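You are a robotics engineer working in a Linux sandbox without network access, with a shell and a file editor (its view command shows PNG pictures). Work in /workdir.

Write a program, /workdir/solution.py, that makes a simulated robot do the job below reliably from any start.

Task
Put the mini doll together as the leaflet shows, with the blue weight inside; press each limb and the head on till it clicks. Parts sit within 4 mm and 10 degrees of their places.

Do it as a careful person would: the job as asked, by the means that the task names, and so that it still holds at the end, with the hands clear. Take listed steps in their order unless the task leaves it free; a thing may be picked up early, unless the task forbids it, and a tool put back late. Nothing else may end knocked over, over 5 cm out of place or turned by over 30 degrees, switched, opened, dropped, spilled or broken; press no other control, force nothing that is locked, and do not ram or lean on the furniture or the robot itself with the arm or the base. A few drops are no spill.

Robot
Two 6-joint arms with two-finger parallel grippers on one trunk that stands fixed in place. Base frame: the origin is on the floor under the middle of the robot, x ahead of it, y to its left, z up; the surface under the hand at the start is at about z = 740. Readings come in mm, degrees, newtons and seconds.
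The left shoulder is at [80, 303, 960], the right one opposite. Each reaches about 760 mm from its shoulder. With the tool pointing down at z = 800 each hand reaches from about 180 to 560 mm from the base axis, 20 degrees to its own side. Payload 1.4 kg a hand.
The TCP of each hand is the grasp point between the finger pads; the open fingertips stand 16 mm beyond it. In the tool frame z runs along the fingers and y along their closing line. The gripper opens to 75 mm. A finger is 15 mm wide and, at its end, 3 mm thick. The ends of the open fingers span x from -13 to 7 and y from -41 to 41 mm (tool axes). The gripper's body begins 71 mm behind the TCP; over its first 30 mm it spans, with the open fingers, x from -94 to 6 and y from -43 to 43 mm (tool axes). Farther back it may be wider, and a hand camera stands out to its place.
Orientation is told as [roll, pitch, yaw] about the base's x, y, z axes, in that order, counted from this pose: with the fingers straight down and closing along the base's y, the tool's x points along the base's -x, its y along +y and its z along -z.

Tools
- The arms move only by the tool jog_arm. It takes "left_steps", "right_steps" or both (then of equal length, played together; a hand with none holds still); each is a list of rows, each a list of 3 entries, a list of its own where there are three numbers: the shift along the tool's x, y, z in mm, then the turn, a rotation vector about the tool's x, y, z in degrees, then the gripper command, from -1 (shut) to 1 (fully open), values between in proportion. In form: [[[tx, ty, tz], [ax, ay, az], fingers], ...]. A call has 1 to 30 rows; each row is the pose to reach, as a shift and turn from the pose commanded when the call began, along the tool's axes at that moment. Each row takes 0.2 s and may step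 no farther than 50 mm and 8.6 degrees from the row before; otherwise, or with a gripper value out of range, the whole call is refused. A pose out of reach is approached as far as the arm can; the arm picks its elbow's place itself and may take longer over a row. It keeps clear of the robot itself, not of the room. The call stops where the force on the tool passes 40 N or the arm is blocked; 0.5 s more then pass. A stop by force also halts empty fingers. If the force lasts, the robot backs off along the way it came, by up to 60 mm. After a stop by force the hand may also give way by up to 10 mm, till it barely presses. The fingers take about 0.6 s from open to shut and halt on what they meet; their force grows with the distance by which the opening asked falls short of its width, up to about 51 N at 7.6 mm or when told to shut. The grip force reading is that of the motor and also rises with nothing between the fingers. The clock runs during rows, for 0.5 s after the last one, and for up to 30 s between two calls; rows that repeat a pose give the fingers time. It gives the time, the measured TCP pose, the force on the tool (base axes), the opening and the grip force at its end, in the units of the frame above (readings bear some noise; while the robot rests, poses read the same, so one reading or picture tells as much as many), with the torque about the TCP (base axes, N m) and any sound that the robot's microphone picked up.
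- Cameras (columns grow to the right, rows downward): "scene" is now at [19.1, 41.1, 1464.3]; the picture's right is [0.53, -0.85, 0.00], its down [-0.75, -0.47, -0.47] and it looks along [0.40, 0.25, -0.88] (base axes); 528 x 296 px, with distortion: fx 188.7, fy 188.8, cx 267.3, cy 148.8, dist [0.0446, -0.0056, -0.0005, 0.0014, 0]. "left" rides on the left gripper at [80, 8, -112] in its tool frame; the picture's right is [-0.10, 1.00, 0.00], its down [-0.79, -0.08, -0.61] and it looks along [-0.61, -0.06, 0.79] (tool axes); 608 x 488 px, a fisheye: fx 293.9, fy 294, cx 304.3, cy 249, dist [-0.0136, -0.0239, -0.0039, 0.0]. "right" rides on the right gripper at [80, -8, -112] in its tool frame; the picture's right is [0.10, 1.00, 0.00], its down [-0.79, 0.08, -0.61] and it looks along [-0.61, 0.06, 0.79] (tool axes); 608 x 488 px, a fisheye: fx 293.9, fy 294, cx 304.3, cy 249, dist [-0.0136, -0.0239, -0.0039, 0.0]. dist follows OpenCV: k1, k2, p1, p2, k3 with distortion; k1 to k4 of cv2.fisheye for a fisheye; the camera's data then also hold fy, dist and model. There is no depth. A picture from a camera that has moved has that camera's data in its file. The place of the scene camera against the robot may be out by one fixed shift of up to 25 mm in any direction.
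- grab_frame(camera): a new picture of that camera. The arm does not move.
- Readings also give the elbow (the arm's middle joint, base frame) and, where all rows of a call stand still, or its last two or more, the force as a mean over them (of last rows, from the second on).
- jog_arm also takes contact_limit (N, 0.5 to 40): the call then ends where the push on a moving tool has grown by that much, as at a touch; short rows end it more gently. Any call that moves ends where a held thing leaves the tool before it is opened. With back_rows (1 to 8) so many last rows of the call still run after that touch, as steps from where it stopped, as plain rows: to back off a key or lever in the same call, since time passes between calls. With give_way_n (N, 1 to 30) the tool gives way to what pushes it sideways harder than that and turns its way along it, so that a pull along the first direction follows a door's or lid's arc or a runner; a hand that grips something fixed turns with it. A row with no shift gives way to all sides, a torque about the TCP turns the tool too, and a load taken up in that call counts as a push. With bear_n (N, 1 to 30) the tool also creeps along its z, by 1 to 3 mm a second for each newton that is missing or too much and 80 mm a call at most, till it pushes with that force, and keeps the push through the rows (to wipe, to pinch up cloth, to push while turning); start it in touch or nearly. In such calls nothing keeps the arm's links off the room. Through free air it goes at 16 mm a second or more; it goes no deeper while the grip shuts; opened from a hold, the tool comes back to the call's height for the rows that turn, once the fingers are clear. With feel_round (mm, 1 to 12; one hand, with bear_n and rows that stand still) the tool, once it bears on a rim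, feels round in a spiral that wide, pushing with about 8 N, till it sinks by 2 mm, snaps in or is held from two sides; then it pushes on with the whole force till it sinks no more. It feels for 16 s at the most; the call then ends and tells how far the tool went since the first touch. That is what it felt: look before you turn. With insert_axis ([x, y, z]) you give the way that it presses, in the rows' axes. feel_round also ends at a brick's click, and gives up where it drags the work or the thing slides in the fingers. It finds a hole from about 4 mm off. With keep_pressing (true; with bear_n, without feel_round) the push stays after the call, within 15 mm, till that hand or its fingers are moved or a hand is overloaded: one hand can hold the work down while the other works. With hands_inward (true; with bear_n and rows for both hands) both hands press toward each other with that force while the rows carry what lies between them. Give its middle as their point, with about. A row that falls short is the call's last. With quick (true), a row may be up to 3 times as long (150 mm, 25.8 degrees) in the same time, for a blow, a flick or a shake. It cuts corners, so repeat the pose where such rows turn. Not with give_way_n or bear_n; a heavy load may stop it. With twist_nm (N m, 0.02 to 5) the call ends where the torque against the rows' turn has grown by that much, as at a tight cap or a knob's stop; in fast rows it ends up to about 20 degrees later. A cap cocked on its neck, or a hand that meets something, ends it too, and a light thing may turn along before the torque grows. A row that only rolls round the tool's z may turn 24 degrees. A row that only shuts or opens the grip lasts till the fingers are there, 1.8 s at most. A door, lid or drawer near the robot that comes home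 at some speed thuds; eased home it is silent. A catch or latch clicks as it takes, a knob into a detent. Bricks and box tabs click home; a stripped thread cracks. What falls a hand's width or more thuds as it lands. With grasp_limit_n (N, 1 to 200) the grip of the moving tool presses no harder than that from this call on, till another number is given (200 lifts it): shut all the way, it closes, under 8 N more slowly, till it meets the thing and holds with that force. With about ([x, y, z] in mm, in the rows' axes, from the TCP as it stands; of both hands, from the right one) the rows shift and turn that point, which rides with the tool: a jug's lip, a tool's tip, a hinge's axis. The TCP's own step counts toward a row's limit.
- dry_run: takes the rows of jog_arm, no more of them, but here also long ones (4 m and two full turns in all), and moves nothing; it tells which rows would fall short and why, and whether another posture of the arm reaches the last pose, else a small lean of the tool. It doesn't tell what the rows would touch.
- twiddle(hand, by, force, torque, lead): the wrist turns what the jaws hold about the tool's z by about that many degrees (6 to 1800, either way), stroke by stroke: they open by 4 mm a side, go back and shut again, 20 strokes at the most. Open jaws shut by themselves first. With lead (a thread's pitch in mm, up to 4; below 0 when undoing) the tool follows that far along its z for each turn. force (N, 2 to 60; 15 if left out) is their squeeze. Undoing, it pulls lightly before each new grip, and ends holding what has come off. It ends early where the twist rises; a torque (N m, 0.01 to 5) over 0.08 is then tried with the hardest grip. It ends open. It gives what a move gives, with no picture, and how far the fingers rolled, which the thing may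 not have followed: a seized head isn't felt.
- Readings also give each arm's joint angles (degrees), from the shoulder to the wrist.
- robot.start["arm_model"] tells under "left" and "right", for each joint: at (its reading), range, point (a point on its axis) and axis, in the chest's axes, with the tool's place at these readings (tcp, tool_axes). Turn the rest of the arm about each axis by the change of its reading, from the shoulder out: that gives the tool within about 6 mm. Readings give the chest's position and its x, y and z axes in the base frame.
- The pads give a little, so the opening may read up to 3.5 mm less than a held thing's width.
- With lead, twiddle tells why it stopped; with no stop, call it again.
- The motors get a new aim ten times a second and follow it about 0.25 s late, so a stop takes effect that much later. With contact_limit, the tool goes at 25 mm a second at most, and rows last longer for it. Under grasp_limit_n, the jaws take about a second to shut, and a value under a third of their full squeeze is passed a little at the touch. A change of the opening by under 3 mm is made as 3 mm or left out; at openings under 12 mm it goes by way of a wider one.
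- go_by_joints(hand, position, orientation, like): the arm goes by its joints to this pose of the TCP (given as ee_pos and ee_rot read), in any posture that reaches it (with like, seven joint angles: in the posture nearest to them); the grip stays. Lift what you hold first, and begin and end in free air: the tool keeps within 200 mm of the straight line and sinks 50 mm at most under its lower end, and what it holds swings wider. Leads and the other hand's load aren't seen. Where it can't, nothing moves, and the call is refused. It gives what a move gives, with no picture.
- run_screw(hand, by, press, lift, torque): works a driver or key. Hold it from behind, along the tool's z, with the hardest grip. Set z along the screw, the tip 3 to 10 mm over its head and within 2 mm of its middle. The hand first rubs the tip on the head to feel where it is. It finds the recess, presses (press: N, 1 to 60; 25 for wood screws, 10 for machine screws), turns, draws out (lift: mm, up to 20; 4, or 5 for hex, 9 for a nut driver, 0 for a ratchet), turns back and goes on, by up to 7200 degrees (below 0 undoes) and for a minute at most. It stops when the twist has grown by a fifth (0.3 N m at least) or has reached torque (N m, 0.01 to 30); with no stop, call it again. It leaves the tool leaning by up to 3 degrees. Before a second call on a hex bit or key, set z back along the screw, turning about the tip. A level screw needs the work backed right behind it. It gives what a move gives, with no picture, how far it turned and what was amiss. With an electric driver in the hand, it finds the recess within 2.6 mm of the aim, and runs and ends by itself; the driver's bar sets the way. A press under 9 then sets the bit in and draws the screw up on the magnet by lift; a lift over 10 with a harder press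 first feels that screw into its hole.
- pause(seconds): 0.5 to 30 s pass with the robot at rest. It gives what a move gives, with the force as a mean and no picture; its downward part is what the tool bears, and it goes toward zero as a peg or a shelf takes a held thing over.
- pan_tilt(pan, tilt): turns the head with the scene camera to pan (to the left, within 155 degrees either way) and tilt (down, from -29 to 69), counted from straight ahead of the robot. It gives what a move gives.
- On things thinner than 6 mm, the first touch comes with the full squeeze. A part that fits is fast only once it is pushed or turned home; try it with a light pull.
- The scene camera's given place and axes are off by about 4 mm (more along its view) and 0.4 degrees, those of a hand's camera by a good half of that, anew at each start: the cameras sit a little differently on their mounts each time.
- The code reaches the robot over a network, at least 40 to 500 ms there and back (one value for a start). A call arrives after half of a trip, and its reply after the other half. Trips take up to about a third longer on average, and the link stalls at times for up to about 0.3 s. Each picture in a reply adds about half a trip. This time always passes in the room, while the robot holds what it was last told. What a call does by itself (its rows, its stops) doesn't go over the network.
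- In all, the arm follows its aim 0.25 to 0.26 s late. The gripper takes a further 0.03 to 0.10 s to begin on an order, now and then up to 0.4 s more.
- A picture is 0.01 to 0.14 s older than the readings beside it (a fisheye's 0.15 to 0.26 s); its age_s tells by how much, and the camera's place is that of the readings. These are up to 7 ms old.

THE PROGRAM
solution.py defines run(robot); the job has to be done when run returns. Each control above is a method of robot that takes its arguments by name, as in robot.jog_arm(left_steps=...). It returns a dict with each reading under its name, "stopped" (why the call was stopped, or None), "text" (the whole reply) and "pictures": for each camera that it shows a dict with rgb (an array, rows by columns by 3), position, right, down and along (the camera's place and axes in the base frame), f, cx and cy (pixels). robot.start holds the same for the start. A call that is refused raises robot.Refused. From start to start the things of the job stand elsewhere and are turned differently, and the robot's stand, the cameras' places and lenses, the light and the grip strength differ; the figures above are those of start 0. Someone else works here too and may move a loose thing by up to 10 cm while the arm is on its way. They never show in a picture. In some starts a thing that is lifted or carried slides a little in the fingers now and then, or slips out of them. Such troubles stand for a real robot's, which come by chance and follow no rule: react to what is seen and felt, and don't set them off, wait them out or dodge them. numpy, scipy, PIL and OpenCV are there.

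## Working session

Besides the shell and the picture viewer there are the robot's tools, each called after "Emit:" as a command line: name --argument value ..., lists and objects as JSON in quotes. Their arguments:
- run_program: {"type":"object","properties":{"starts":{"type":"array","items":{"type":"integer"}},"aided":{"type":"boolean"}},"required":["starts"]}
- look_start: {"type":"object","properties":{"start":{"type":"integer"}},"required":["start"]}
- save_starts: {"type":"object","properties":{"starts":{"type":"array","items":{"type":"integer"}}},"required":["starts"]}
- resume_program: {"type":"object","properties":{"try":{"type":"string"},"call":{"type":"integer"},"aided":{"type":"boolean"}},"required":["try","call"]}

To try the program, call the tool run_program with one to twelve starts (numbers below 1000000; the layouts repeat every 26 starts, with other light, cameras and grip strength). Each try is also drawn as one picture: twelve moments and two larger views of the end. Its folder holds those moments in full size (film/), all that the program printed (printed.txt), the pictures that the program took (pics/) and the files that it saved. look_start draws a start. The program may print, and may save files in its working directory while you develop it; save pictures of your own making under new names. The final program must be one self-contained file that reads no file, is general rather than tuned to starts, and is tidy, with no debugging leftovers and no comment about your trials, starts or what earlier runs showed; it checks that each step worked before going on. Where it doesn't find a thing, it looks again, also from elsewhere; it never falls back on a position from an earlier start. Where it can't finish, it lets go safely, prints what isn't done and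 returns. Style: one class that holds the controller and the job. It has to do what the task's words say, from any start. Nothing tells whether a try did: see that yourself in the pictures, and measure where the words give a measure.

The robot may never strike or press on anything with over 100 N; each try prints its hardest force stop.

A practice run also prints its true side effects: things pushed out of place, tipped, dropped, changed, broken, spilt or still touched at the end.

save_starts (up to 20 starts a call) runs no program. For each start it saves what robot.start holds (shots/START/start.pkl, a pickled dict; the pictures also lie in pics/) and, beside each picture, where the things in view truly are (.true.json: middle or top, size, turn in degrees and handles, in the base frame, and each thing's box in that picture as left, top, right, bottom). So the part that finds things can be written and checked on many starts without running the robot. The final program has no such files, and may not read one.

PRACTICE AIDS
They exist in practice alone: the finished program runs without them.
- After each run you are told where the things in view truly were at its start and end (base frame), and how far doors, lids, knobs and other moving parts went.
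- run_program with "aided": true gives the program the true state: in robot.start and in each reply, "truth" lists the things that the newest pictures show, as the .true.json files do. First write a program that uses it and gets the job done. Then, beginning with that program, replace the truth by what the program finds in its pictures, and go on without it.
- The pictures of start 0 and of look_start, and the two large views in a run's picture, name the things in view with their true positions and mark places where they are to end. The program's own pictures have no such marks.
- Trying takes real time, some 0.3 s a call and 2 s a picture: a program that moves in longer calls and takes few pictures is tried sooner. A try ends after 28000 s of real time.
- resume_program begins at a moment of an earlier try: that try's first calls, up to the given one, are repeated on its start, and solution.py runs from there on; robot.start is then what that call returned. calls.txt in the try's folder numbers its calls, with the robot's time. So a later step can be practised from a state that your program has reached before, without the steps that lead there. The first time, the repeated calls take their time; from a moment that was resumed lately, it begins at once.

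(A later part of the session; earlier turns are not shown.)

```bash
cd /workdir; cat src/k_core.py
```

```text
# ------------------------------------------------------------------- the job

KINDS = ("torso", "head", "weight", "leg", "leg", "left arm", "right arm", "soother")
STATES = 36 + 6 * len(KINDS)
SLACK = np.array([1.3] * 3 + [0.35] * 3)       # what joint offsets leave unexplained of a hand's pose
PLAY = np.array([0.3] * 3 + [0.9] * 3)         # of the joints, as their load changes
HOVER = 85                  # height from which a hand comes down on its work
RELEASE = 11                # the weight is let go so far above its seat
FIRM = 200                  # no limit to the grip
MOVE_COST = {"leg": 2.5, "torso": 1.5}      # against 1 for moving any other part
SURVEY = [(210, 510, 10, 55), (340, 300, 8, 0), (340, 90, 14, -25), (450, 60, 28, -20), (460, 300, 20, 0)]
SCATTER = np.array([0.08, 0.15, 0.25, 0.25, 0.12, 0.1])    # of a joint's rest after a small move
JOINT_SETS = [np.flatnonzero(k >> np.arange(6) & 1) for k in range(1, 64)]


class Setback(Exception):
    """A step did not go as planned and has to be planned anew."""


class DollMaker:
    """Keeps one Kalman estimate of the arms' errors and the parts' poses, and works by it."""

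    def __init__(self, robot):
        self.robot = robot
        self.models = build_models()
        self.covariance = np.zeros((STATES, STATES))
        self.parts = [Record(kind=kind, model=self.models[kind], slot=slice(36 + 6 * i, 42 + 6 * i), pose=None,
                             parent=None, fit=None, last_seen=None, told_from=np.inf, firm=True, awry=False,
                             moves=0, index=i) for i, kind in enumerate(KINDS)]
        self.torso, self.head, self.weight = self.parts[:3]
        self.soother = self.parts[-1]
        self.hands = [Record(name=name, slot=slice(18 * i, 18 * i + 18), q=None, offsets=np.zeros(6),
                             slack=np.eye(4), asked=OPEN, bias=np.zeros(6), band=DEAD_BAND.copy(),
                             table=None, adrift=True, parked=False, wide=OPEN, way_out=None, index=i) for i, name in enumerate(SIDE)]
        self.jobs, self.done, self.shots, self.site, self.depth, self.clicked = list_jobs(self.models), [], [], None, 0, False
        self.random, self.setbacks, self.shaken = np.random.default_rng(0), 0, False
        self.room = map_room([], np.zeros((0, 4)))
        self.note(robot.start)
        for hand in self.hands:
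            hand.command = forward(hand.name, hand.q)
            hand.mount = inverse(hand.command) @ camera_pose(robot.start["pictures"][hand.name])
            self.covariance[hand.slot, hand.slot] = np.diag(
                np.r_[0.9, 0.5, 0.5, 4, 2.8, 2.8, SLACK, [1.6] * 3, [0.25] * 3] ** 2)

    def other(self, hand):
        return self.hands[1 - hand.index]

    def held(self, hand):
        return next((part for part in self.parts if part.parent is hand), None)

    # -------------------------------------------------------------- estimate

    def note(self, reply):
        """Takes in the readings of a reply; the farther an arm went, the less is known of its slack."""
        for hand in self.hands:
            if hand.name + "_ee_pos" not in reply:
                continue
            roll, pitch, yaw = reply[hand.name + "_ee_rot"]
            q = backward(hand.name, shift(reply[hand.name + "_ee_pos"])
                         @ turn(2, yaw) @ turn(1, pitch) @ turn(0, roll) @ DOWN)
            if hand.q is not None:
                kept = np.exp(-norm(q - hand.q) / 120)
                k = np.arange(6, 12) + hand.slot.start
                hand.slack = pose_of(kept * twist_of(hand.slack))
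                self.covariance[k] *= kept
                self.covariance[:, k] *= kept
                self.covariance[k, k] += (1 - kept ** 2) * SLACK ** 2
            hand.q = q
            hand.opening = reply[hand.name + "_grip_width"]
            hand.force = np.array(reply[hand.name + "_contact_force"])
        self.clicked |= "snap" in reply.get("text", "") or "click" in reply.get("text", "")
        return reply

    def locate(self, thing, camera=False):
        """Pose of a hand, its camera or a part, and how it moves with the estimate."""
        if thing is None:
            return np.eye(4), np.zeros((6, STATES))
        if thing in self.parts:
            pose, moves = self.where(thing), self.locate(thing.parent)[1]
            moves[:, thing.slot] += adjoint(pose)
            return pose, moves
        tool, moves = self.where(thing), np.zeros((6, STATES))
        pose = tool @ thing.mount if camera else tool
        moves[:, thing.slot] = np.hstack([self.axes(thing), adjoint(tool), adjoint(pose) * camera])
        moves[:3, thing.slot.start + 3] += LEVER
        return pose, moves

    def true_joints(self, hand, q):
        """The angles that the joints truly have at these readings."""
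        return q + hand.offsets + joint_drift(hand.name, q + hand.offsets, LEVER * hand.offsets[3])

    def axes(self, hand):
        """Twist about the base's origin of a degree of each reading, as columns."""
        joints = self.true_joints(hand, hand.q + 0.1 * np.eye(7, 6, -1))
        return joint_twists(hand.name, joints[0]) @ (joints[1:] - joints[0]).T / 0.1

    def tool_at(self, hand, q):
        return forward(hand.name, self.true_joints(hand, q)) @ hand.slack

    def joints_for(self, hand, tool):
        """The readings at which the tool truly has this pose; out of reach, the elbow's is 0."""
        shape, tool = tool.shape[:-2], tool.reshape(-1, 4, 4) @ inverse(hand.slack)
        q = backward(hand.name, shift(-LEVER * hand.offsets[3]) @ tool) - hand.offsets
        near = np.flatnonzero(joint_margin(q) > -20)
        wanted = backward(hand.name, tool[near])
        for share in (1, 0.7, 0.8, 0.8):
            miss = wanted - self.true_joints(hand, q[near])
            q[near] += share * miss
        q[near[(norm(miss) > 1.5) | (wanted[:, 2] < 22)], 2] = 0
        return q.reshape(shape + (6,))

    def where(self, thing):
        if thing is None:
            return np.eye(4)
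        if thing in self.hands:
            return self.tool_at(thing, thing.q)
        if thing.pose is None:
            raise Setback("the %s is lost" % thing.kind)
        return self.where(thing.parent) @ thing.pose

    def update(self, moves, information, gradient):
        """Kalman step for a measure that depends on the estimate by moves; gives the measure's change."""
        cross = self.covariance @ moves.T
        gain = cross @ np.linalg.inv(np.eye(len(moves)) + information @ moves @ cross)
        step = -gain @ gradient
        self.covariance -= gain @ information @ cross.T
        self.covariance = (self.covariance + self.covariance.T) / 2
        for hand in self.hands:
            offsets, slack, mount = step[hand.slot].reshape(3, 6)
            hand.offsets = hand.offsets + offsets
            hand.slack, hand.mount = hand.slack @ pose_of(slack), hand.mount @ pose_of(mount)
        for part in self.known():
            part.pose = part.pose @ pose_of(step[part.slot])
        return moves @ step

    def root(self, part):
        """The part on which this one sits, if any, that sits on no other."""
        return self.root(part.parent) if part.parent in self.parts else part

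    def family(self, part):
        """The part and all that sits on it."""
        return [part] + [rider for p in self.parts if p.parent is part for rider in self.family(p)]

    def within(self, part, base):
        return np.eye(4) if part is base else self.within(part.parent, base) @ part.pose

    def known(self):
        return [part for part in self.parts if self.root(part).pose is not None]

    def whole_model(self, part):
        """The part's model with the looks and the bulk of all that sits on it."""
        members = [(p.model, self.within(p, part)) for p in self.family(part) if p is part or p is not self.weight]
        whole = Record(**vars(part.model))
        whole.cloud = np.vstack([apply(pose, m.cloud) for m, pose in members])
        whole.cloud_normal = np.vstack([m.cloud_normal @ pose[:3, :3].T for m, pose in members])
        whole.cloud_colour = np.concatenate([m.cloud_colour for m, _ in members])
        whole.hull = np.vstack([apply(pose, m.hull) for m, pose in members])
        whole.balls = np.vstack([moved_balls(pose, m.balls) for m, pose in members])
        return whole

    def forget(self, part):
        part.last_seen, part.parent, part.pose = self.where(part), None, None

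    def loosen(self, part, mm, degrees):
        """The part may have moved by about so much (numbers, or triples in its own axes).

        Between the fingers it moves mostly along the pads and round their closing line.
        """
        lever, spread = adjoint(shift(part.model.middle)), np.r_[np.broadcast_to(mm, 3), np.broadcast_to(degrees, 3)]
        if part.parent in self.hands:
            lever, spread = adjoint(inverse(part.pose) @ shift(HOLDS[part.kind][1])), spread * (1, 0.5, 1, 0.5, 1, 0.5)
        self.covariance[part.slot, part.slot] += lever @ np.diag(spread ** 2.0) @ lever.T

    def assume(self, part, parent, pose, mm, degrees):
        """Starts the estimate of a part anew."""
        part.parent, part.pose = parent, pose
        self.covariance[part.slot] = self.covariance[:, part.slot] = 0
        self.loosen(part, mm, degrees)

    def hand_over(self, part, parent):
        """From now on the part rides with this hand or part, or with none."""
        (pose, moves), (base, base_moves) = self.locate(part), self.locate(parent)
        change = np.eye(STATES)
        change[part.slot] = adjoint(inverse(pose)) @ (moves - base_moves)
        self.covariance = change @ self.covariance @ change.T
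        part.parent, part.pose = parent, inverse(base) @ pose

    def put_on_table(self, part):
        """Tells the estimate that the part rests on the table: in its usual way, or else on its lowest point."""
        for _ in range(2):
            pose, moves = self.locate(part)
            foot = pose @ inverse(REST[part.kind])
            spread = np.array([0.4, *[3.0 if part.kind in LIMBS else 0.4] * 2])
            if not lies_as_usual(part.kind, pose):
                hull = apply(pose, self.whole_model(part).hull)
                foot, spread = shift(hull[hull[:, 2].argmin()]), np.array([1, np.inf, np.inf])
            misfit = np.array([foot[2, 3] - TABLE, -foot[1, 2] / RAD, foot[0, 2] / RAD])
            information = np.diag(1 / spread ** 2)
            self.update((adjoint(shift(-foot[:3, 3])) @ moves)[2:5], information, information @ misfit)

    def put_in_fingers(self, hand, part):
        """Tells the estimate that the shut fingers have drawn the part into their middle and along their pads."""
        _, pinch, _, lines = HOLDS[part.kind]
        (tool, tool_moves), (pose, moves) = self.locate(hand), self.locate(part)
        point, direction, _ = min(lines, key=lambda line: norm(apply(pose, line[0]) - apply(tool, pinch)))
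        point, direction, across = apply(pose, point), pose[:3, :3] @ direction, tool[:3, 1]
        point += direction * (direction @ (apply(tool, pinch) - point))
        self.loosen(part, 1 + 3 * np.abs(across @ pose[:3, :3]), 4)
        slope = np.array([[*across, 0, 0, 0], [0, 0, 0, *np.cross(direction, across)]])
        misfit = np.array([across @ (point - tool[:3, 3]), across @ direction / RAD])
        information = np.diag(1 / (np.array([0.5, 1]) + np.array([0.02, 0.06]) * hand.opening) ** 2)
        self.update(slope @ adjoint(shift(-point)) @ (moves - tool_moves), information, information @ misfit)

    # --------------------------------------------------------------- looking

    def snapshot(self, hand):
        picture = self.note(self.robot.grab_frame(camera=hand.name))["pictures"][hand.name]
        colour = table_colour(picture["rgb"])
        if colour is not None:
            hand.table = colour if hand.table is None else 0.6 * hand.table + 0.4 * colour
        view = make_view(picture, hand.table if hand.table is not None else np.array([100, 120, 100.0]))
        view.hand, view.strays = hand, []
        return view

    def camera(self, hand):
        return self.where(hand) @ hand.mount

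    def surroundings(self, view, part):
        """The other parts and the hands in the frame of this view's camera, and what rides with the part."""
        to_camera = inverse(self.camera(view.hand))
        family = self.family(part)
        return Record(parts=[(p.model, to_camera @ self.where(p)) for p in self.known() if p not in family],
                      riders=[(p.model, self.within(p, part)) for p in family[1:]],
                      hulls=[planes @ inverse(to_camera @ self.where(hand)) for hand in self.hands
                             for planes in hand_hulls(hand.opening)])

    def expectation(self, view, part):
        """Pose of the part in the camera frame; how its twist about its middle moves with the estimate, and spreads."""
        (camera, camera_moves), (pose, moves) = self.locate(view.hand, camera=True), self.locate(part)
        pose = inverse(camera) @ pose
        middle = apply(pose, part.model.middle)
        moves = adjoint(inverse(camera @ shift(middle))) @ (moves - camera_moves)
        spread = moves @ self.covariance @ moves.T + np.diag([0.3] * 3 + [0.5] * 3) ** 2
        turning = np.trace(spread[3:, 3:]) * (0.6 * part.model.radius * RAD) ** 2
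        return Record(pose=pose, middle=middle, moves=moves, spread=spread,
                      wobble=np.sqrt(np.trace(spread[:3, :3]) + turning))

    def match(self, view, part, expected, needed):
        """Best fit of the part around where it is expected; several starts where that is unsure."""
        reach = np.clip(1.5 * expected.wobble * FOCAL / norm(expected.middle), 5, 30)
        reaches = [r for r in (30, 20, 13, 8, 5, 3, 2, 2) if r <= reach]
        around = self.surroundings(view, part)
        random = np.random.default_rng(0)
        best = None
        for k in range(int(reach / 5 + needed * (2 + min(expected.wobble, 25)))):
            start = about(expected.middle, random.multivariate_normal(np.zeros(6), expected.spread) * (k > 0))
            fit = fit_part(view, part.model, expected.pose, expected.spread, around, start @ expected.pose,
                           reaches[-6:] if k % 2 else reaches)
            fit.merit = fit.match * min(1, fit.shown / 40) - 0.004 * fit.oddness
            if best is None or fit.merit > best.merit:
                best = fit
            if best.match > 0.85 - 0.01 * k and best.shown > 50 and best.oddness < 20:
                break
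        best.good = (best.match > max(0.55 - best.matched / 2000, 0.42) and best.oddness < 45
                     and best.matched > min(25, part.model.radius))
        return best

    def absorb(self, view, part, fit):
        """Updates the estimate with a fit, allowing for what is wrong in models and lenses."""
        expected = self.expectation(view, part)
        middle = apply(fit.pose, part.model.middle)
        doubt = np.diag([0.1] * 3 + [0.3] * 3) ** 2
        doubt[:3, :3] += 0.004 ** 2 * np.outer(middle, middle)
        damping = np.linalg.inv(np.eye(6) + fit.information @ doubt)
        information, away = damping @ fit.information, twist_about(middle, expected.pose @ inverse(fit.pose))
        away += self.update(expected.moves, information, damping @ fit.gradient + information @ away)
        part.pose = inverse(self.where(part.parent)) @ self.camera(view.hand) @ about(middle, away) @ fit.pose

    def bare(self, view, part, expected):
        """Whether the picture shows the table where the part should be."""
        points = apply(expected.pose, part.model.cloud[:200])
        uv = project(view, points)
        shows = in_picture(view, uv) & (cast_on_hulls(self.surroundings(view, part).hulls, unit(points)) > norm(points))
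        return expected.wobble < 8 and (shows * sample(view.ground, uv)).mean() > 0.6

    def track(self, view, wanted, wobble):
        """Refines the known parts in the picture, nearest first; forgets a loose one that has left its place."""
        eye = self.camera(view.hand)[:3, 3]
        for part in sorted(self.known(), key=lambda p: norm(self.where(p)[:3, 3] - eye) / p.model.radius):
            if part not in self.known():
                continue
            expected, needed = self.expectation(view, part), part in wanted
            shows = norm(expected.middle) < 520 and in_picture(view, project(view, expected.middle), 10)
            if part.fit is None and (needed or shows) and (part.parent or expected.wobble < wobble):
                part.fit = self.match(view, part, expected, needed)
                if part.fit.good:
                    self.absorb(view, part, part.fit)
                elif part.parent is None and self.bare(view, part, expected):
                    self.forget(part)

    def recognise(self, view, patch, colour, sought, any_way):
        """Kind and fit of the part that a patch shows best; less likely one that is known to lie elsewhere."""
        camera, best = self.camera(view.hand), Record(merit=0.0)
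        parts = [p for p in self.parts if p.parent is None and p.model.colour == colour
                 and (p in sought or not (p.fit and p.fit.good))]
        for part in {p.kind: p for p in sorted(parts, key=lambda p: (p in sought, p.last_seen is not None))}.values():
            fallen = part in sought and (part.last_seen is not None or (
                any_way if part.pose is None else not lies_as_usual(part.kind, part.pose)))
            around, model = self.surroundings(view, part), self.whole_model(part)
            around.parts = []
            ways = ways_to_lie(part.kind, model, fallen)
            fit = identify(view, camera, model, ways, patch, around, 7 if fallen else 4 if part.index < 2 else 1)
            fit.kind, fit.good = part.kind, True
            fit.merit -= 0.08 * (part not in sought and any(p.last_seen is not None for p in sought))
            best = fit if fit.merit > best.merit else best
        best.spot = camera[:3, :3] @ rays_of(view, patch.centre)
        best.spot = camera[:3, 3] + best.spot * (TABLE + 12 - camera[2, 3]) / min(best.spot[2], -0.1)
        return best

    def discover(self, view, any_way):
        """Tells what the patches are that no well-known part explains."""
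        sought = []
        for part in self.parts:
            if part.parent is None and part.pose is None:
                sought.append(part)
            elif part.parent is None:
                expected = self.expectation(view, part)
                doubtful = part.last_seen is not None or (not part.fit.good if part.fit else expected.wobble >= 12)
                if part in (self.torso, self.head) and part.fit and part.told_from > 250:
                    doubtful |= norm(expected.middle) < 1.1 * part.told_from
                if doubtful and in_picture(view, project(view, expected.middle), 10):
                    sought.append(part)
        if not sought:
            return
        taken = np.zeros(view.ground.shape, np.uint8)
        for part in self.known():
            if self.root(part) not in sought:
                points = apply(self.expectation(view, part).pose, part.model.cloud[:1200])
                for uv, depth in zip(project(view, points).astype(int).tolist(), norm(points)):
                    cv2.circle(taken, uv, int(1.5 + 500 / depth), 1, -1)
        fits = [self.recognise(view, patch, colour, sought, any_way) for colour in {p.model.colour for p in sought}
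                for patch in patches(view, colour, taken > 0)]
        view.strays = [fit.spot for fit in fits if fit.merit <= 0.76]
        for fit in sorted([fit for fit in fits if fit.merit > 0.76], key=lambda f: (f.kind == "leg", -f.merit)):
            choices = [(self.misfit(view, part, fit), part.index) for part in sought if part.kind == fit.kind]
            if choices and min(choices)[0] < np.inf:
                part = self.parts[min(choices)[1]]
                sought.remove(part)
                self.accept(view, part, fit, anew=min(choices)[0] >= 30)

    def is_piece_of_doll(self, part, pose):
        """Whether what was taken for a loose part at this pose lies where the doll is."""
        if part is self.torso or part.model.colour != SKIN or self.torso.pose is None:
            return False
        doll = moved_balls(self.where(self.torso), self.whole_model(self.torso).balls)
        return np.median(ball_gaps(doll, moved_balls(pose, part.model.balls) * (1, 1, 1, 0))) < 4

    def misfit(self, view, part, fit):
        """How ill a newly seen thing fits the part: under 30 it is the part at its place."""
        last = part.last_seen if part.pose is None else self.where(part)
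        if part.kind in ROUND and last is not None:
            fit.pose = fit.pose @ turn(2, azimuth((inverse(self.camera(view.hand) @ fit.pose) @ last)[:3, 0]))
        if self.is_piece_of_doll(part, self.camera(view.hand) @ fit.pose):
            return np.inf
        if part.pose is None:
            return 1000.0
        expected = self.expectation(view, part)
        away = twist_about(expected.middle, fit.pose @ inverse(expected.pose))
        spread = expected.spread + np.diag([2.0] * 3 + [5.0] * 3) ** 2
        spread[:3, :3] += 0.04 ** 2 * np.outer(expected.middle, expected.middle)
        odd = away @ np.linalg.solve(spread, away)
        if odd < 30:
            return odd
        if norm(away[:3]) > 140 or (part.fit and part.fit.good and part.fit.match > fit.match - 0.02):
            return np.inf
        return 30 + norm(away[:3]) * (1 + 30 * (part.kind == "leg"))

    def accept(self, view, part, fit, anew):
        """Takes a recognised thing into the estimate."""
        if anew:
            self.assume(part, None, self.camera(view.hand) @ fit.pose, 60, 5 if part.kind in ROUND else 25)
        if anew or not (part.fit and part.fit.good):
            self.absorb(view, part, fit)
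        if anew:
            self.put_on_table(part)
        if anew and part is self.torso:
            self.shaken = True
            for other in self.known():
                if other.parent is None and self.is_piece_of_doll(other, other.pose):
                    other.pose = None
        distance = norm(apply(fit.pose, part.model.middle))
        part.fit, part.told_from = fit, distance if anew else min(distance, part.told_from)

    def look(self, hand, *wanted, any_way=False):
        """Takes a picture and takes in every part in it; tells whether the wanted parts were seen."""
        view = hand.view = self.snapshot(hand)
        for part in self.parts:
            part.fit = None
        self.track(view, wanted, 12)
        self.discover(view, any_way)
        self.track(view, wanted, np.inf)
        return all(part.fit and part.fit.good for part in wanted)

    # ---------------------------------------------------------------- moving

    def play(self, plans, **options):
        """Commands rows of joint angles, given as (hand, rows); False where the robot stopped by itself."""
        count = max(len(rows) for _, rows in plans)
        paths = [np.clip(np.vstack([backward(hand.name, hand.command), rows] + [rows[-1:]] * (count - len(rows))),
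                         JOINT_LOW + 0.5, JOINT_HIGH - 0.5) for hand, rows in plans]
        while True:
            poses = [forward(hand.name, path) for (hand, _), path in zip(plans, paths)]
            steps = np.array([[twist_of(m) for m in inverse(p[:-1]) @ p[1:]] for p in poses])
            long = np.flatnonzero(((norm(steps[..., :3]) > 46) | (norm(steps[..., 3:]) > 8)).any(0))
            if not len(long):
                break
            paths = [np.insert(path, long + 1, (path[long] + path[long + 1]) / 2, 0) for path in paths]
        for first in range(1, len(paths[0]), 30):
            steps = {}
            for (hand, _), path in zip(plans, poses):
                twists = [twist_of(m) for m in inverse(hand.command) @ path[first:first + 30]]
                steps[hand.name + "_steps"] = [[t[:3].tolist(), t[3:].tolist(), float(2 * hand.asked / OPEN - 1)]
                                               for t in twists]
                hand.command = path[first:first + 30][-1]
            reply = self.note(self.robot.jog_arm(**steps, **options))
            if reply["stopped"] or "out of reach" in reply["text"]:
                for hand, _ in plans:
                    hand.command, hand.adrift = forward(hand.name, hand.q), True
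                return False
        return True

    def rest(self):
        """Waits till arms and fingers have stopped creeping."""
        for _ in range(8):
            before = np.array([[*hand.q, hand.opening / 5] for hand in self.hands])
            self.note(self.robot.pause(seconds=0.5))
            if np.abs(before - [[*hand.q, hand.opening / 5] for hand in self.hands]).max() < 0.1:
                return

    def follow(self, hand, path, learn=True, extra=0.0):
        """Moves along a path of readings, leading each joint by its friction; in free air, learns the lag."""
        moving = np.diff(np.vstack([hand.q, path]), axis=0)
        way = np.where(np.abs(moving) > 0.01, np.sign(moving), 0)
        band = hand.band + [0, 0.5 * abs(np.sin(path[-1, 1] * RAD)), 0, 0, 0, 0]
        rows = path + hand.bias + way * (band + extra)
        done = self.play([(hand, np.vstack([rows, rows[-1:], rows[-1:]]))])
        if done and learn and (np.abs(path[-1] - hand.q) > DEAD_BAND).any():
            self.rest()
        if done and learn and hand.adrift:
            hand.command = forward(hand.name, backward(hand.name, hand.command) + 0.7 * (hand.q - path[-1]))
        elif done and learn:
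            short = np.clip(path[-1] - hand.q, -0.5, 0.5) * np.abs(way[-1])
            hand.bias = np.clip(hand.bias + 0.15 * short, -0.6, 0.6)
            hand.band = np.clip(hand.band + 0.08 * way[-1] * short, 0.1, 1.0)
        return done

    def slide(self, hand, *goals, step=12.0, learn=True):
        """Moves the tool in straight lines through these poses, as far as the joints allow."""
        poses = [self.where(hand)]
        for goal in goals:
            way = twist_of(inverse(poses[-1]) @ goal)
            poses += list(between(poses[-1], goal, int(max(norm(way[:3]), 3 * norm(way[3:])) / step) + 1))
        path = self.joints_for(hand, np.array(poses[1:]))
        count = np.cumprod(joint_margin(path) > min(joint_margin(hand.q), 0) - 2).sum()
        return count > 0 and self.follow(hand, path[:count], learn) and count == len(path)

    def settle(self, hand, goal):
        """Nudges the tool to the goal with the joints that do it best; the longer it takes, the more may be left."""
        weights = np.diag([1, 1, 1, 0.35, 0.35, 0.35])
        extra, last = np.zeros(6), np.zeros(6)
        for attempt in range(14):
            tool = self.where(hand)
            miss = weights @ twist_about(tool[:3, 3], goal @ inverse(tool))
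            if norm(miss) < 1 + 0.2 * attempt:
                return
            moves = weights @ adjoint(shift(-tool[:3, 3])) @ self.axes(hand)
            scatter = (norm(moves.T) * SCATTER) ** 2
            best = np.inf
            for used in JOINT_SETS:
                trial = np.zeros(6)
                trial[used] = np.linalg.lstsq(moves[:, used], miss, rcond=1e-3)[0]
                cost = norm(miss - moves @ trial) ** 2 + 0.25 * scatter[used].sum()
                if cost < best:
                    best, step = cost, trial
            before, extra = hand.q, extra * (step * last > 0)
            self.check(hand, self.follow(hand, before + step * np.array([[0.3], [0.7], [1]]), False, extra - 0.1))
            last = step
            extra = np.clip(extra + np.sign(step) * (before + step - hand.q), -0.2, 0.6)

    def anchor(self, hand, q):
        """Goes to these readings by joints, which also makes the commanded pose known exactly."""
        tool = forward(hand.name, q)
        r = tool @ DOWN
        angles = np.array([np.arctan2(r[2, 1], r[2, 2]), -np.arcsin(r[2, 0]), np.arctan2(r[1, 0], r[0, 0])]) / RAD
        try:
            self.note(self.robot.go_by_joints(hand=hand.name, position=tool[:3, 3].tolist(),
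                                              orientation=angles.tolist(), like=np.insert(q, 2, 0).tolist()))
        except self.robot.Refused:
            return
        hand.command, hand.bias, hand.adrift = tool, np.zeros(6), False

    def set_grip(self, hand, opening, squeeze=FIRM):
        hand.asked, hand.wide = opening, opening or hand.asked or hand.wide
        done = self.play([(hand, np.array([backward(hand.name, hand.command)] * 4))], grasp_limit_n=squeeze)
        if squeeze < FIRM:
            self.rest()
        return done

    def strain(self, hand, force, point):
        """By how much the command has to lead the joints for the soft arm to put this force on a point."""
        moves = adjoint(shift(-point)) @ self.axes(hand)
        return moves[:3].T @ force / RAD / 1000 / STIFFNESS

    def slacken(self, hand, share):
        """A change of load shifts the play in the joints, which the readings don't show."""
        k = slice(hand.slot.start + 6, hand.slot.start + 12)
        play = adjoint(inverse(self.where(hand))) @ self.axes(hand) * PLAY
        self.covariance[k, k] += share ** 2 * (play @ play.T + np.diag(0.5 * SLACK) ** 2)
```

```bash
cd /workdir; cat src/l_room.py; cat src/d_plan.py
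```

```text
    # ------------------------------------------------------- keeping clear

    def refresh_map(self):
        """Draws the room anew from the survey's pictures, with what is known of the arms by now."""
        shots = [(self.tool_at(hand, q) @ hand.mount, view) for hand, q, view, _ in self.shots]
        balls = [moved_balls(pose, part.model.balls) for part, pose in self.shots[-1][3]]
        self.room = map_room(shots, np.vstack(balls + [np.zeros((0, 4))]))

    def body(self, hand, tools, opening):
        """Balls of the hand and its arm at these tool poses."""
        return np.concatenate([moved_balls(tools, hand_balls(opening)),
                               arm_balls(hand.name, backward(hand.name, tools))], -2)

    def gaps(self, balls, absent=()):
        """For sets of balls, a hand's first: what is left beyond safe margins to the room, and the gap to each part."""
        centres, radii = balls[..., :3], balls[..., 3]
        index = np.arange(balls.shape[-2])
        table = centres[..., 2] - radii - TABLE - np.select([index < FINGERS, index < HAND], [1, 4], -np.inf)
        tall = np.maximum(on_map(self.room.tall, centres), centres[..., 2] - TALL) - radii - 10
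        mounts = np.hypot(centres[..., 0] - 60, np.abs(centres[..., 1]) - 300) - 70 - radii
        stand = np.minimum(box_gap(np.maximum(centres, STAND[0] * UP - 1000 * (1 - UP)), STAND) - radii - 6,
                           np.where(centres[..., 2] < 1000, mounts, np.inf))
        room = np.minimum(np.minimum(table, tall), np.where(radii < 40, stand, np.inf)).min(-1)
        parts = np.full(room.shape + (len(self.parts),), np.inf)
        for part in self.known():
            if part not in absent:
                parts[..., part.index] = ball_gaps(balls, moved_balls(self.where(part), part.model.balls), True).min(-1)
        return room, parts

    def assess(self, hand, tools, opening, close=(), absent=(), margin=3):
        """Cost of having the hand at these poses, infinite where it can't be there, and which parts are in its way.

        The hand is meant to come near the close parts; the absent ones will be gone by then.
        """
        shape, tools = tools.shape[:-2], tools.reshape(-1, 4, 4)
        cost, blocked = np.full(len(tools), np.inf), np.zeros((len(tools), len(self.parts)), bool)
        spare = joint_margin(self.joints_for(hand, tools))
        usable = np.flatnonzero(spare > margin)
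        usable = usable[joint_margin(self.joints_for(hand, raised(tools[usable], HOVER))) > 2]
        near = np.isin(np.arange(len(self.parts)), [part.index for part in close])
        for k in np.array_split(usable, len(usable) // 500 + 1):
            room, parts = self.gaps(self.body(hand, tools[k], opening), absent)
            blocked[k] = (parts < 7) & ~near
            tight = np.clip(1 - parts / np.where(near, 6, 22), 0, 1) * ~blocked[k]
            cost[k] = 0.5 * np.clip(1 - spare[k] / 22, 0, 1) ** 2 + 0.4 * (tight ** 2).sum(1)
            cost[k[(room < 0) | (parts[:, near] < 1).any(1)]] = np.inf
        return cost.reshape(shape), blocked.reshape(shape + (len(self.parts),))

    def spare(self, hand, tools, opening, absent):
        """What the hand has to spare at these poses, in room and in its joints; below 0 it can't go there."""
        room, parts = self.gaps(self.body(hand, tools, opening), absent)
        return min(room.min() + 3, parts.min() + 1, joint_margin(self.joints_for(hand, tools)).min())

    def clearance(self, hand, path):
        """Least gap at each step of a path of readings, for the arm and what it holds."""
        tools, load, other = self.tool_at(hand, path), self.held(hand), self.other(hand)
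        balls, floor = self.body(hand, tools, hand.opening if load else hand.asked), np.full(len(path), np.inf)
        if load:
            model = self.whole_model(load)
            balls = np.concatenate([balls, moved_balls(tools @ load.pose, model.balls)], 1)
            floor = apply(tools @ load.pose, model.hull)[..., 2].min(1) - TABLE
        room, parts = self.gaps(balls, self.family(load) if load else ())
        arms = arm_gaps(balls, self.body(other, self.where(other), other.opening)) - 10
        return np.min([room, floor, arms, parts.min(1)], 0)

    def route(self, hand, goal):
        """A path of readings to the goal: up, across by joints, perhaps with the arm drawn in, and down."""
        start, best = self.where(hand), (-np.inf, None)
        ends = self.clearance(hand, self.joints_for(hand, np.array([start, goal])))
        shoulder = np.array([60, 300 * SIDE[hand.name], 1030])
        swings = azimuth(apply(np.array([start, goal]), -WRIST_TO_TCP) - shoulder)
        drawn_in = tool_pose(shoulder + apply(turn(2, swings), (250, 0, 0)), 8, swings)
        for via in ([], self.joints_for(hand, drawn_in), self.joints_for(hand, self.home(hand)[None])):
            for level in max(start[2, 3], goal[2, 3]) + np.array([-300, -60, 0, 30, 60, 100, 150, 210]):
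                rises = []
                for pose in (start, goal):
                    rise = self.joints_for(hand, raised(pose, np.arange(0, max(level - pose[2, 3], 0) + 15, 15)))
                    rises.append(rise[:max(1, np.cumprod(joint_margin(rise) > 1).sum())])
                corners = [rises[0][-1], *via, rises[1][-1]]
                across = np.vstack([np.linspace(a, b, int(np.abs(b - a).max() / 2) + 2)
                                    for a, b in zip(corners, corners[1:])])
                path = np.vstack([rises[0], across, rises[1][::-1]])
                gone, left = (norm(self.tool_at(hand, path)[:, :3, 3] - pose[:3, 3]) for pose in (start, goal))
                needed = np.minimum(22, np.minimum(ends[0] - 4 + 0.2 * gone, ends[1] - 4 + 0.2 * left))
                gaps = self.clearance(hand, path)
                spare = (gaps - needed).min() - 100 * (gaps.min() < min(ends.min(), 4) - 4)
                path = np.vstack([rises[0][2::2], across[::3], across[-1:], rises[1][::2][::-1]])
                if spare > 0:
                    return path
                best = max(best, (spare, path), key=lambda choice: choice[0])
        if best[0] < -100:
            raise Setback("no free way for the %s hand" % hand.name)
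        return best[1]

    def travel(self, hand, goal):
        hand.parked = False
        self.check(hand, self.follow(hand, self.route(hand, goal)))
        if hand.adrift:
            self.anchor(hand, self.joints_for(hand, goal))

    def check(self, hand, done):
        """After a move: has the hand kept what it held, and did it get there?"""
        load = self.held(hand)
        if load and hand.opening < 3:
            self.forget(load)
            raise Setback("the %s slipped out" % load.kind)
        if not done:
            raise Setback("the %s hand was stopped" % hand.name)

    def home(self, hand):
        side = SIDE[hand.name]
        return tool_pose((300, 390 * side, 1030), 8, 20 * side)

    def park(self, hand):
        if not hand.parked:
            self.travel(hand, self.home(hand))
            hand.parked = True

    def viewpoint(self, hand, points, distance, slope, avoid=None, opposite=None):
        """Cost and pose of the best free view of some points, from so far off and so many degrees from above.

        It keeps away from the balls to avoid, and looks across the line of sight that is given as opposite.
        """
        leans, headings, point = np.arange(-24, 65, 8), np.arange(0, 360, 10), points[0]
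        offs = np.array([(80 - d * np.sin(a * RAD), y * d, d * np.cos(a * RAD) - 112)
                         for d in distance * np.array([1, 1.3, 1.8]) for a in (2, 16) for y in (-0.4, 0, 0.4)])
        tools = (tool_pose(point, leans[:, None], headings).reshape(-1, 1, 4, 4) @ shift(-offs)).reshape(-1, 4, 4)
        uv = project(hand.view, apply(inverse(tools @ hand.mount), points))
        tools = tools[(in_picture(hand.view, uv, 35) & (uv[..., 1] < 225)).all(1)]
        spare = joint_margin(self.joints_for(hand, tools))
        tools = tools[spare > 5]
        sight = point - (tools @ hand.mount)[:, :3, 3]
        cost = ((np.arccos(-unit(sight)[:, 2]) / RAD - slope) / 30) ** 2 + 1.5 * (norm(sight) / distance - 1)
        cost += 0.3 * np.abs(apply(inverse(tools), point)[:, 1]) / distance + np.clip(1 - spare[spare > 5] / 20, 0, 1)
        if opposite is not None:
            cost += 2 * (unit(sight[:, :2]) @ unit(opposite[:2])) ** 2
        for k in np.array_split(np.argsort(cost), len(cost) // 200 + 1):
            balls = self.body(hand, tools[k], OPEN)
            room, parts = self.gaps(balls)
            free = (room > 8) & (parts.min(1) > 22)
            if avoid is not None:
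                rays = point - sight[k, None] * np.linspace(0.15, 0.9, 14)[:, None]
                free &= arm_gaps(balls, avoid, True) > 40 + 8 * min(self.setbacks, 5)
                rays = np.dstack([rays, np.zeros(rays.shape[:2])])
                free &= ball_gaps(rays, avoid).min(1) > 12
                free &= ball_gaps(rays, moved_balls(self.where(self.torso), self.whole_model(self.torso).balls)).min(1) > 4
            if free.any():
                return cost[k][free][0], tools[k][free][0]
        return np.inf, None

    # ---------------------------------------------------------------- finding

    def missing(self):
        return [part for part in self.parts if part.parent is None and part.pose is None]

    def unsure(self):
        return [part for part in self.parts if part.parent is None and part.last_seen is not None]

    def survey(self):
        """Looks over the table from high up with both hands, and maps it."""
        for hand in self.hands:
            self.anchor(hand, hand.q)
            self.check(hand, self.slide(hand, raised(self.where(hand), max(1000 - self.where(hand)[2, 3], 1)), step=30))
        for hand in sorted(self.hands, key=lambda h: SIDE[h.name] * self.where(h)[1, 3]):
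            self.park(hand)
        for hand in self.hands:
            side = SIDE[hand.name]
            for x, y, tilt, heading in SURVEY:
                self.travel(hand, tool_pose((x, y * side, 1030), tilt, heading * side))
                self.look(hand)
                self.shots.append((hand, hand.q, hand.view, []))
            self.park(hand)
        self.shots[-1][3].extend((part, self.where(part)) for part in self.known())
        self.refresh_map()

    def visit(self, points, distance, slope, *wanted, any_way=False, opposite=None):
        """Looks at some points with the free hand that has the better view; gives the picture, if there is one."""
        views = [self.viewpoint(hand, points, distance, slope, opposite=opposite) + (hand,)
                 for hand in self.hands if not self.held(hand)]
        _, tool, hand = min(views, key=lambda view: view[0] + 0.3 * view[2].parked)
        if tool is None:
            return None
        self.park(self.other(hand))
        self.travel(hand, tool)
        self.look(hand, *wanted, any_way=any_way)
        return hand.view

    def overlook(self, spot, distance, slope, any_way, opposite=None):
        """Takes in a spot of the table with its surroundings; gives the places of things that were not recognised."""
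        around = spot + distance * 0.22 * np.array([(0, 0, 0), (1, 0, 0), (0, 1, 0), (-1, 0, 0), (0, -1, 0)])
        view = self.visit(around, distance, slope, any_way=any_way, opposite=opposite)
        return [stray for stray in (view.strays if view else []) if on_map(self.room.flat * 1.0, stray[None]) > 0.5]

    def confirm(self, part):
        """Looks closely, from two sides, at how a part lies that had been lost."""
        sight = self.random.normal(size=3)
        for slope in (20, 40):
            if part.pose is not None:
                middle = apply(self.where(part), self.whole_model(part).hull.mean(0))
                self.overlook(middle, 130 + 1.5 * part.model.radius, slope, True, sight)
                sight = np.cross(sight, UP)
        if part.pose is not None:
            part.last_seen = None

    def search(self, *wanted):
        """Looks down on one spot of the table after another, and closely at what it can't tell, till these parts are found."""
        spots = MAP[4::16, 4::16][self.room.flat[4::16, 4::16]]
        spots = spots[np.minimum(*(norm(spots[:, :2] - (60, y)) for y in (300, -300))) < 760]
        hints = [np.r_[apply(part.last_seen, part.model.middle)[:2], TABLE] for part in wanted
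                 if part.last_seen is not None]
        centre = np.mean(hints or [self.where(p)[:3, 3] for p in self.known()] or [(450, 0, TABLE)], 0)
        views = [(spot, 290, 15, False) for spot in hints + sorted(spots, key=lambda s: norm(s - centre))[:18]]
        examined = []
        while views and any(part.pose is None for part in wanted):
            for stray in self.overlook(*views.pop(0), self.random.normal(size=3)):
                if len(examined) < 6 and all(norm(stray - spot) > 50 for spot in examined):
                    examined.append(stray)
                    views[:0] = [(stray, 200, slope, True) for slope in (10, 30, 20)]
        return all(part.pose is not None for part in wanted)


# ------------------------------------------------------ room, grasps and jobs

MAP_CORNER, MAP_CELL = np.array([-100.0, -900.0]), 10.0
MAP = np.dstack([np.moveaxis(np.indices((120, 180)), 0, 2) * MAP_CELL + MAP_CORNER, np.full((120, 180), TABLE)])
TALL = TABLE + 275      # whatever stands on the table and is no part is taken to reach so high


def map_room(shots, balls):
    """From pictures with their cameras' poses: distances to the edge of the bare table and to tall things."""
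    votes = np.zeros((2,) + MAP.shape[:2])
    for camera, view in shots:
        points, things = apply(inverse(camera), MAP), moved_balls(inverse(camera), balls)
        uv = project(view, points)
        hidden = (norm(things[:, :3]) ** 2 - (unit(points) @ things[:, :3].T) ** 2 < (things[:, 3] + 10) ** 2).any(-1)
        hidden |= (box_gap(camera[:3, 3] + (MAP - camera[:3, 3]) * (1 - 110 / (camera[2, 3] - TABLE)), STAND) < 20)
        weight = in_picture(view, uv, 4) * ~hidden * (1 - sample(view.dark, uv)) * (400 / norm(points)) ** 3
        votes += weight * (np.array([sample(view.ground, uv), sample(view.green, uv)]) - 0.5)
    under = (norm(MAP[..., None, :2] - balls[:, :2]) < balls[:, 3] + 25).any(-1)
    flat, bare = (ndimage.binary_closing((v > 0.02) | under, iterations=2) for v in votes)
    flat = ndimage.binary_opening(flat, iterations=2)
    top = np.zeros(flat.shape, np.uint8)
    if flat.any():
        cv2.fillConvexPoly(top, cv2.convexHull(np.argwhere(flat)[:, ::-1].astype(np.int32)), 1)
    tall = ndimage.binary_opening((top > 0) & ~flat & (votes[0] < 0), iterations=4)
    tall = ndimage.binary_dilation(tall, iterations=8, mask=~flat)
    tall[-1, -1] = True
    return Record(edge=ndimage.distance_transform_edt(bare) * MAP_CELL - 5, flat=flat,
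                  tall=ndimage.distance_transform_edt(~tall) * MAP_CELL - 5)


def on_map(field, points):
    index = np.moveaxis((points[..., :2] - MAP_CORNER) / MAP_CELL, -1, 0)
    return ndimage.map_coordinates(field, index.reshape(2, -1), order=1, mode="nearest").reshape(index.shape[1:])


def box_gap(points, box):
    return norm(np.maximum(np.maximum(box[0] - points, points - box[1]), 0))


def ball_gaps(balls, others, from_above=False):
    """Least gap between each set of balls and each of the others; from above, also on the way down."""
    balls, others = balls.astype(np.float32), others.astype(np.float32)
    x, y, z = (balls[..., k, None] - others[:, k] for k in range(3))
    z = np.maximum(z, 0) if from_above else z
    return (np.sqrt(x * x + y * y + z * z) - balls[..., 3:]).min(-2) - others[:, 3]


def arm_gaps(balls, others, from_above=False):
    """Least gap between the balls of two hands with their arms, which the robot keeps farther apart."""
    balls, others = (b + (0, 0, 0, 20) * (b[..., 3:] > 40) for b in (balls, others))
    return ball_gaps(balls, others, from_above).min(-1)


TILTS = np.r_[-32:41:8, 44:65:4, 72]
# For each kind: the opening, the point of the tool that takes it, how near the fingertips may come to
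# the table, and lines through it that can be pinched (point, direction, whether it can be pressed on so).
HOLDS = {
    "torso": (OPEN, (-2, 0, 0), 3, [((0, 0, z), (0, 0, 1), True) for z in (44, 52, 60)]),
    "head": (OPEN, (0, 0, 6), 3, [((1, 0, 38), (0, 0, 1), True)]),
    "weight": (48, (1, 0, 9), 3, [((0, 0, 73), (0, 0, 1), True), ((0, 0, 42), (0, 0, 1), False)]),
    "soother": (32, (2, 0, 10), 6, [((0, 0, 11), (0, 0, 1), True)]),
    "leg": (50, (1, 0, 9), 3, [((44, 0, -2.4), (1, 0, 0), True), ((51, 0, -3.2), (1, 0, 0), True),
                               ((18, 0, 0), (1, 0, 0), False), ((63, 0, -4.5), (1, 0, 0), False)]),
    **{name + " arm": (42, (1, 0, 9), 3, [((x, 0, 0), (1, 0, 0), True) for x in (12, 15)] + [
        ((x, -y * s, 0.8), (0.2, -0.98 * s, 0), False) for x, y in ((33, 20), (36, 36))]) for name, s in SIDE.items()}}
SETTLES = {"torso": 15, "head": 15, "weight": 6, "soother": 45, "leg": 18, "left arm": 84, "right arm": 84}
HAPHAZARD = 7


def grasps_of(kind, model, lying):
    """Tool poses, in its own frame, that take a part which lies so on the table; their costs; which are firm.

    For the sake of reach there are also makeshift grasps, askew or with the very tips.
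    """
    opening, pinch, floor, lines = HOLDS[kind]
    if kind in ROUND and not lies_as_usual(kind, lying):
        floor, lines = 2, [((0, 0, 41 if kind == "weight" else 13.5), (0, 0, 1), kind == "soother")]
    tools, cost, firm = [], [], []
    for point, direction, is_firm in lines:
        direction = lying[:3, :3] @ direction
        if abs(direction[2]) < 0.7 and kind != "head":
            headings, skews = azimuth(direction) + np.array([0, 180]), (0, -15, 15)
        elif kind in ROUND + ("head",):
            headings, skews = azimuth(lying[:3, 0]) + np.arange(0, 360, 15), (0,)
        else:
            headings, skews = azimuth(lying[:3, 1 if kind == "torso" else 2]) + np.array([0, 180]), (0, -12, 12, 90)
        for skew in skews:
            for tips in (0, 3.5):
                makeshift = (abs(skew) > 12) + (tips > 0)
                tilts = np.repeat(TILTS[TILTS > (30 if tips else -90)], len(headings))
                tools.append(tool_pose(apply(lying, point) + 0.5 * tips * UP, tilts, np.resize(headings + skew, len(tilts)))
                             @ shift(-np.array(pinch) - tips * UP))
                cost.append(0.3 * ((tilts - 24) / 40) ** 2 + 0.4 * makeshift + 0.15 * (not is_firm))
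                firm.append(np.full(len(tilts), is_firm and not makeshift))
    tools, balls = np.concatenate(tools), hand_balls(opening)
    heights = apply(tools, balls[:, :3])[..., 2] - balls[:, 3] - TABLE
    lift = np.maximum(floor - heights[:, :FINGERS].min(1), 0)
    tools = inverse(lying) @ raised(tools, lift)
    free = (heights[:, FINGERS:].min(1) + lift > 4.5) & (ball_gaps(moved_balls(tools, balls), model.balls).min(1) > 1.5)
    if kind == "torso":
        free &= ball_gaps(moved_balls(tools, hand_balls(52)), model.balls[-4:]).min(1) > 0
    return Record(tools=tools[free], cost=np.concatenate(cost)[free], firm=np.concatenate(firm)[free])


def landings_of(kind, hull, grasps, rest):
    """For each grasp: the best tool pose for laying the part in this way, in the part's frame, and its cost.

    Where the hand can't hold it so, the part is tipped and settles by itself; from a cost of HAPHAZARD on it may not.
    """
    balls = hand_balls(HOLDS[kind][0])
    ways = np.concatenate([np.broadcast_to(rest, (1,) + grasps.shape),
                           tool_pose((0, 0, 0), np.arange(-56, 73, 4), 0)[:, None] @ inverse(grasps)])
    turned = ways @ inverse(rest)
    yaw = np.arctan2(turned[..., 1, 0] - turned[..., 0, 1], turned[..., 0, 0] + turned[..., 1, 1]) / RAD
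    ways = turn(2, -yaw) @ ways
    ways[..., :2, 3] = (apply(rest, hull.mean(0)) - ways[..., :3, :3] @ hull.mean(0))[..., :2]
    ways[..., 2, 3] = -(ways[..., 2, :3] @ hull[::3].T).min(-1)
    ways[0] = rest
    tipped = np.arccos(np.clip(turned[..., 2, 2], -1, 1)) / RAD
    settles = SETTLES[kind] if lies_as_usual(kind, rest) else 5
    cost = np.where(tipped < settles, 0.3 * (tipped > 0.1) + tipped / 25, HAPHAZARD + tipped / 90)
    tools = ways @ grasps
    heights = tools[..., 2, :3] @ balls[:, :3].T + tools[..., 2, 3:] - balls[:, 3]
    cost[(heights[..., :FINGERS].min(-1) < 1) | (heights[..., FINGERS:].min(-1) < 4)] = np.inf
    cost[(tools[..., 2, 2] > -0.25) | (tilt_of(tools) < -57)] = np.inf
    cost += 2 * np.clip(np.abs(tools[..., 2, 1]) - 0.2, 0, 1) + np.clip(-36 - tilt_of(tools), 0, 20) / 20
    return inverse(rest) @ tools[cost.argmin(0), np.arange(len(grasps))], cost.min(0)


def tilt_of(tools):
    """How far the fingers lean from straight down; above 0 where the camera is underneath."""
    return np.arctan2(-tools[..., 2, 0], -tools[..., 2, 2]) / RAD


NECK = 95.3
RUN_UP = 24
MOUTH = shift(35.6, 0, 17.6) @ turn(1, 90)
ON_NECK = shift(0, 0, 87.4)


def lane_of(job, tools):
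    """Tool poses at the seat and at the start of the way in, as far as that isn't just above."""
    return shift(np.outer(np.unique([0, max(job.entry + RUN_UP - 70 * job.out[2], 0)]), job.out))[:, None] @ tools


def list_jobs(models):
    """The leaflet's steps. Seats are in the torso's frame, and out is the way by which a part leaves its seat.

    Samples are typical tool poses and holds those of the hand that steadies the torso; tilts are the
    least and the best for the hand that brings the part, and sweep covers the part on its way in.
    """
    def above(z):
        return tool_pose((0, 0, z), np.array([[8], [32]]), np.arange(0, 360, 60)).reshape(-1, 4, 4)

    def limb(kind, seat, side, rank, point, tilts):
        holds = tool_pose(np.array([(0, 0, z) for z in (44, 52, 60)])[:, None, None], np.array([[56], [62]]),
                          side * np.array([79, 85, 90, 96])).reshape(-1, 4, 4) @ shift(2, 0, -5)
        return Record(kind=kind, rank=rank, seats=seat[None], out=seat[:3, 0], entry=7.1, tilts=tilts, holds=holds,
                      samples=seat @ tool_pose(point, np.array([44, 48]), 180))

    jobs = [Record(kind="weight", rank=0, seats=raised(SPINS, 24), out=UP, entry=NECK - 24, tilts=(-20, 16), holds=None,
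                   samples=above(125))]
    jobs += [limb("leg", HIP[s], s, 1, (53, 0, 5.5), (42, 56)) for s in (1, -1)]
    jobs += [limb(name + " arm", SHOULDER[s], s, 2, (20, 0, 7), (42, 50)) for name, s in SIDE.items()]
    jobs += [Record(kind="head", rank=3, seats=ON_NECK[None], out=UP, entry=7.9, tilts=(-20, 16), holds=None,
                    samples=above(135)),
             Record(kind="soother", rank=4, seats=ON_NECK @ MOUTH @ SPINS, out=np.array([1.0, 0, 0]), entry=0,
                    tilts=(-90, 60), holds=None, samples=tool_pose((52, 0, 114), 66, np.array([160, 180, 200])))]
    for job in jobs:
        way_in = shift(np.outer([0, job.entry + RUN_UP], job.out)) @ job.seats[0]
        job.sweep = moved_balls(way_in, models[job.kind].balls).reshape(-1, 4)
    return jobs
```

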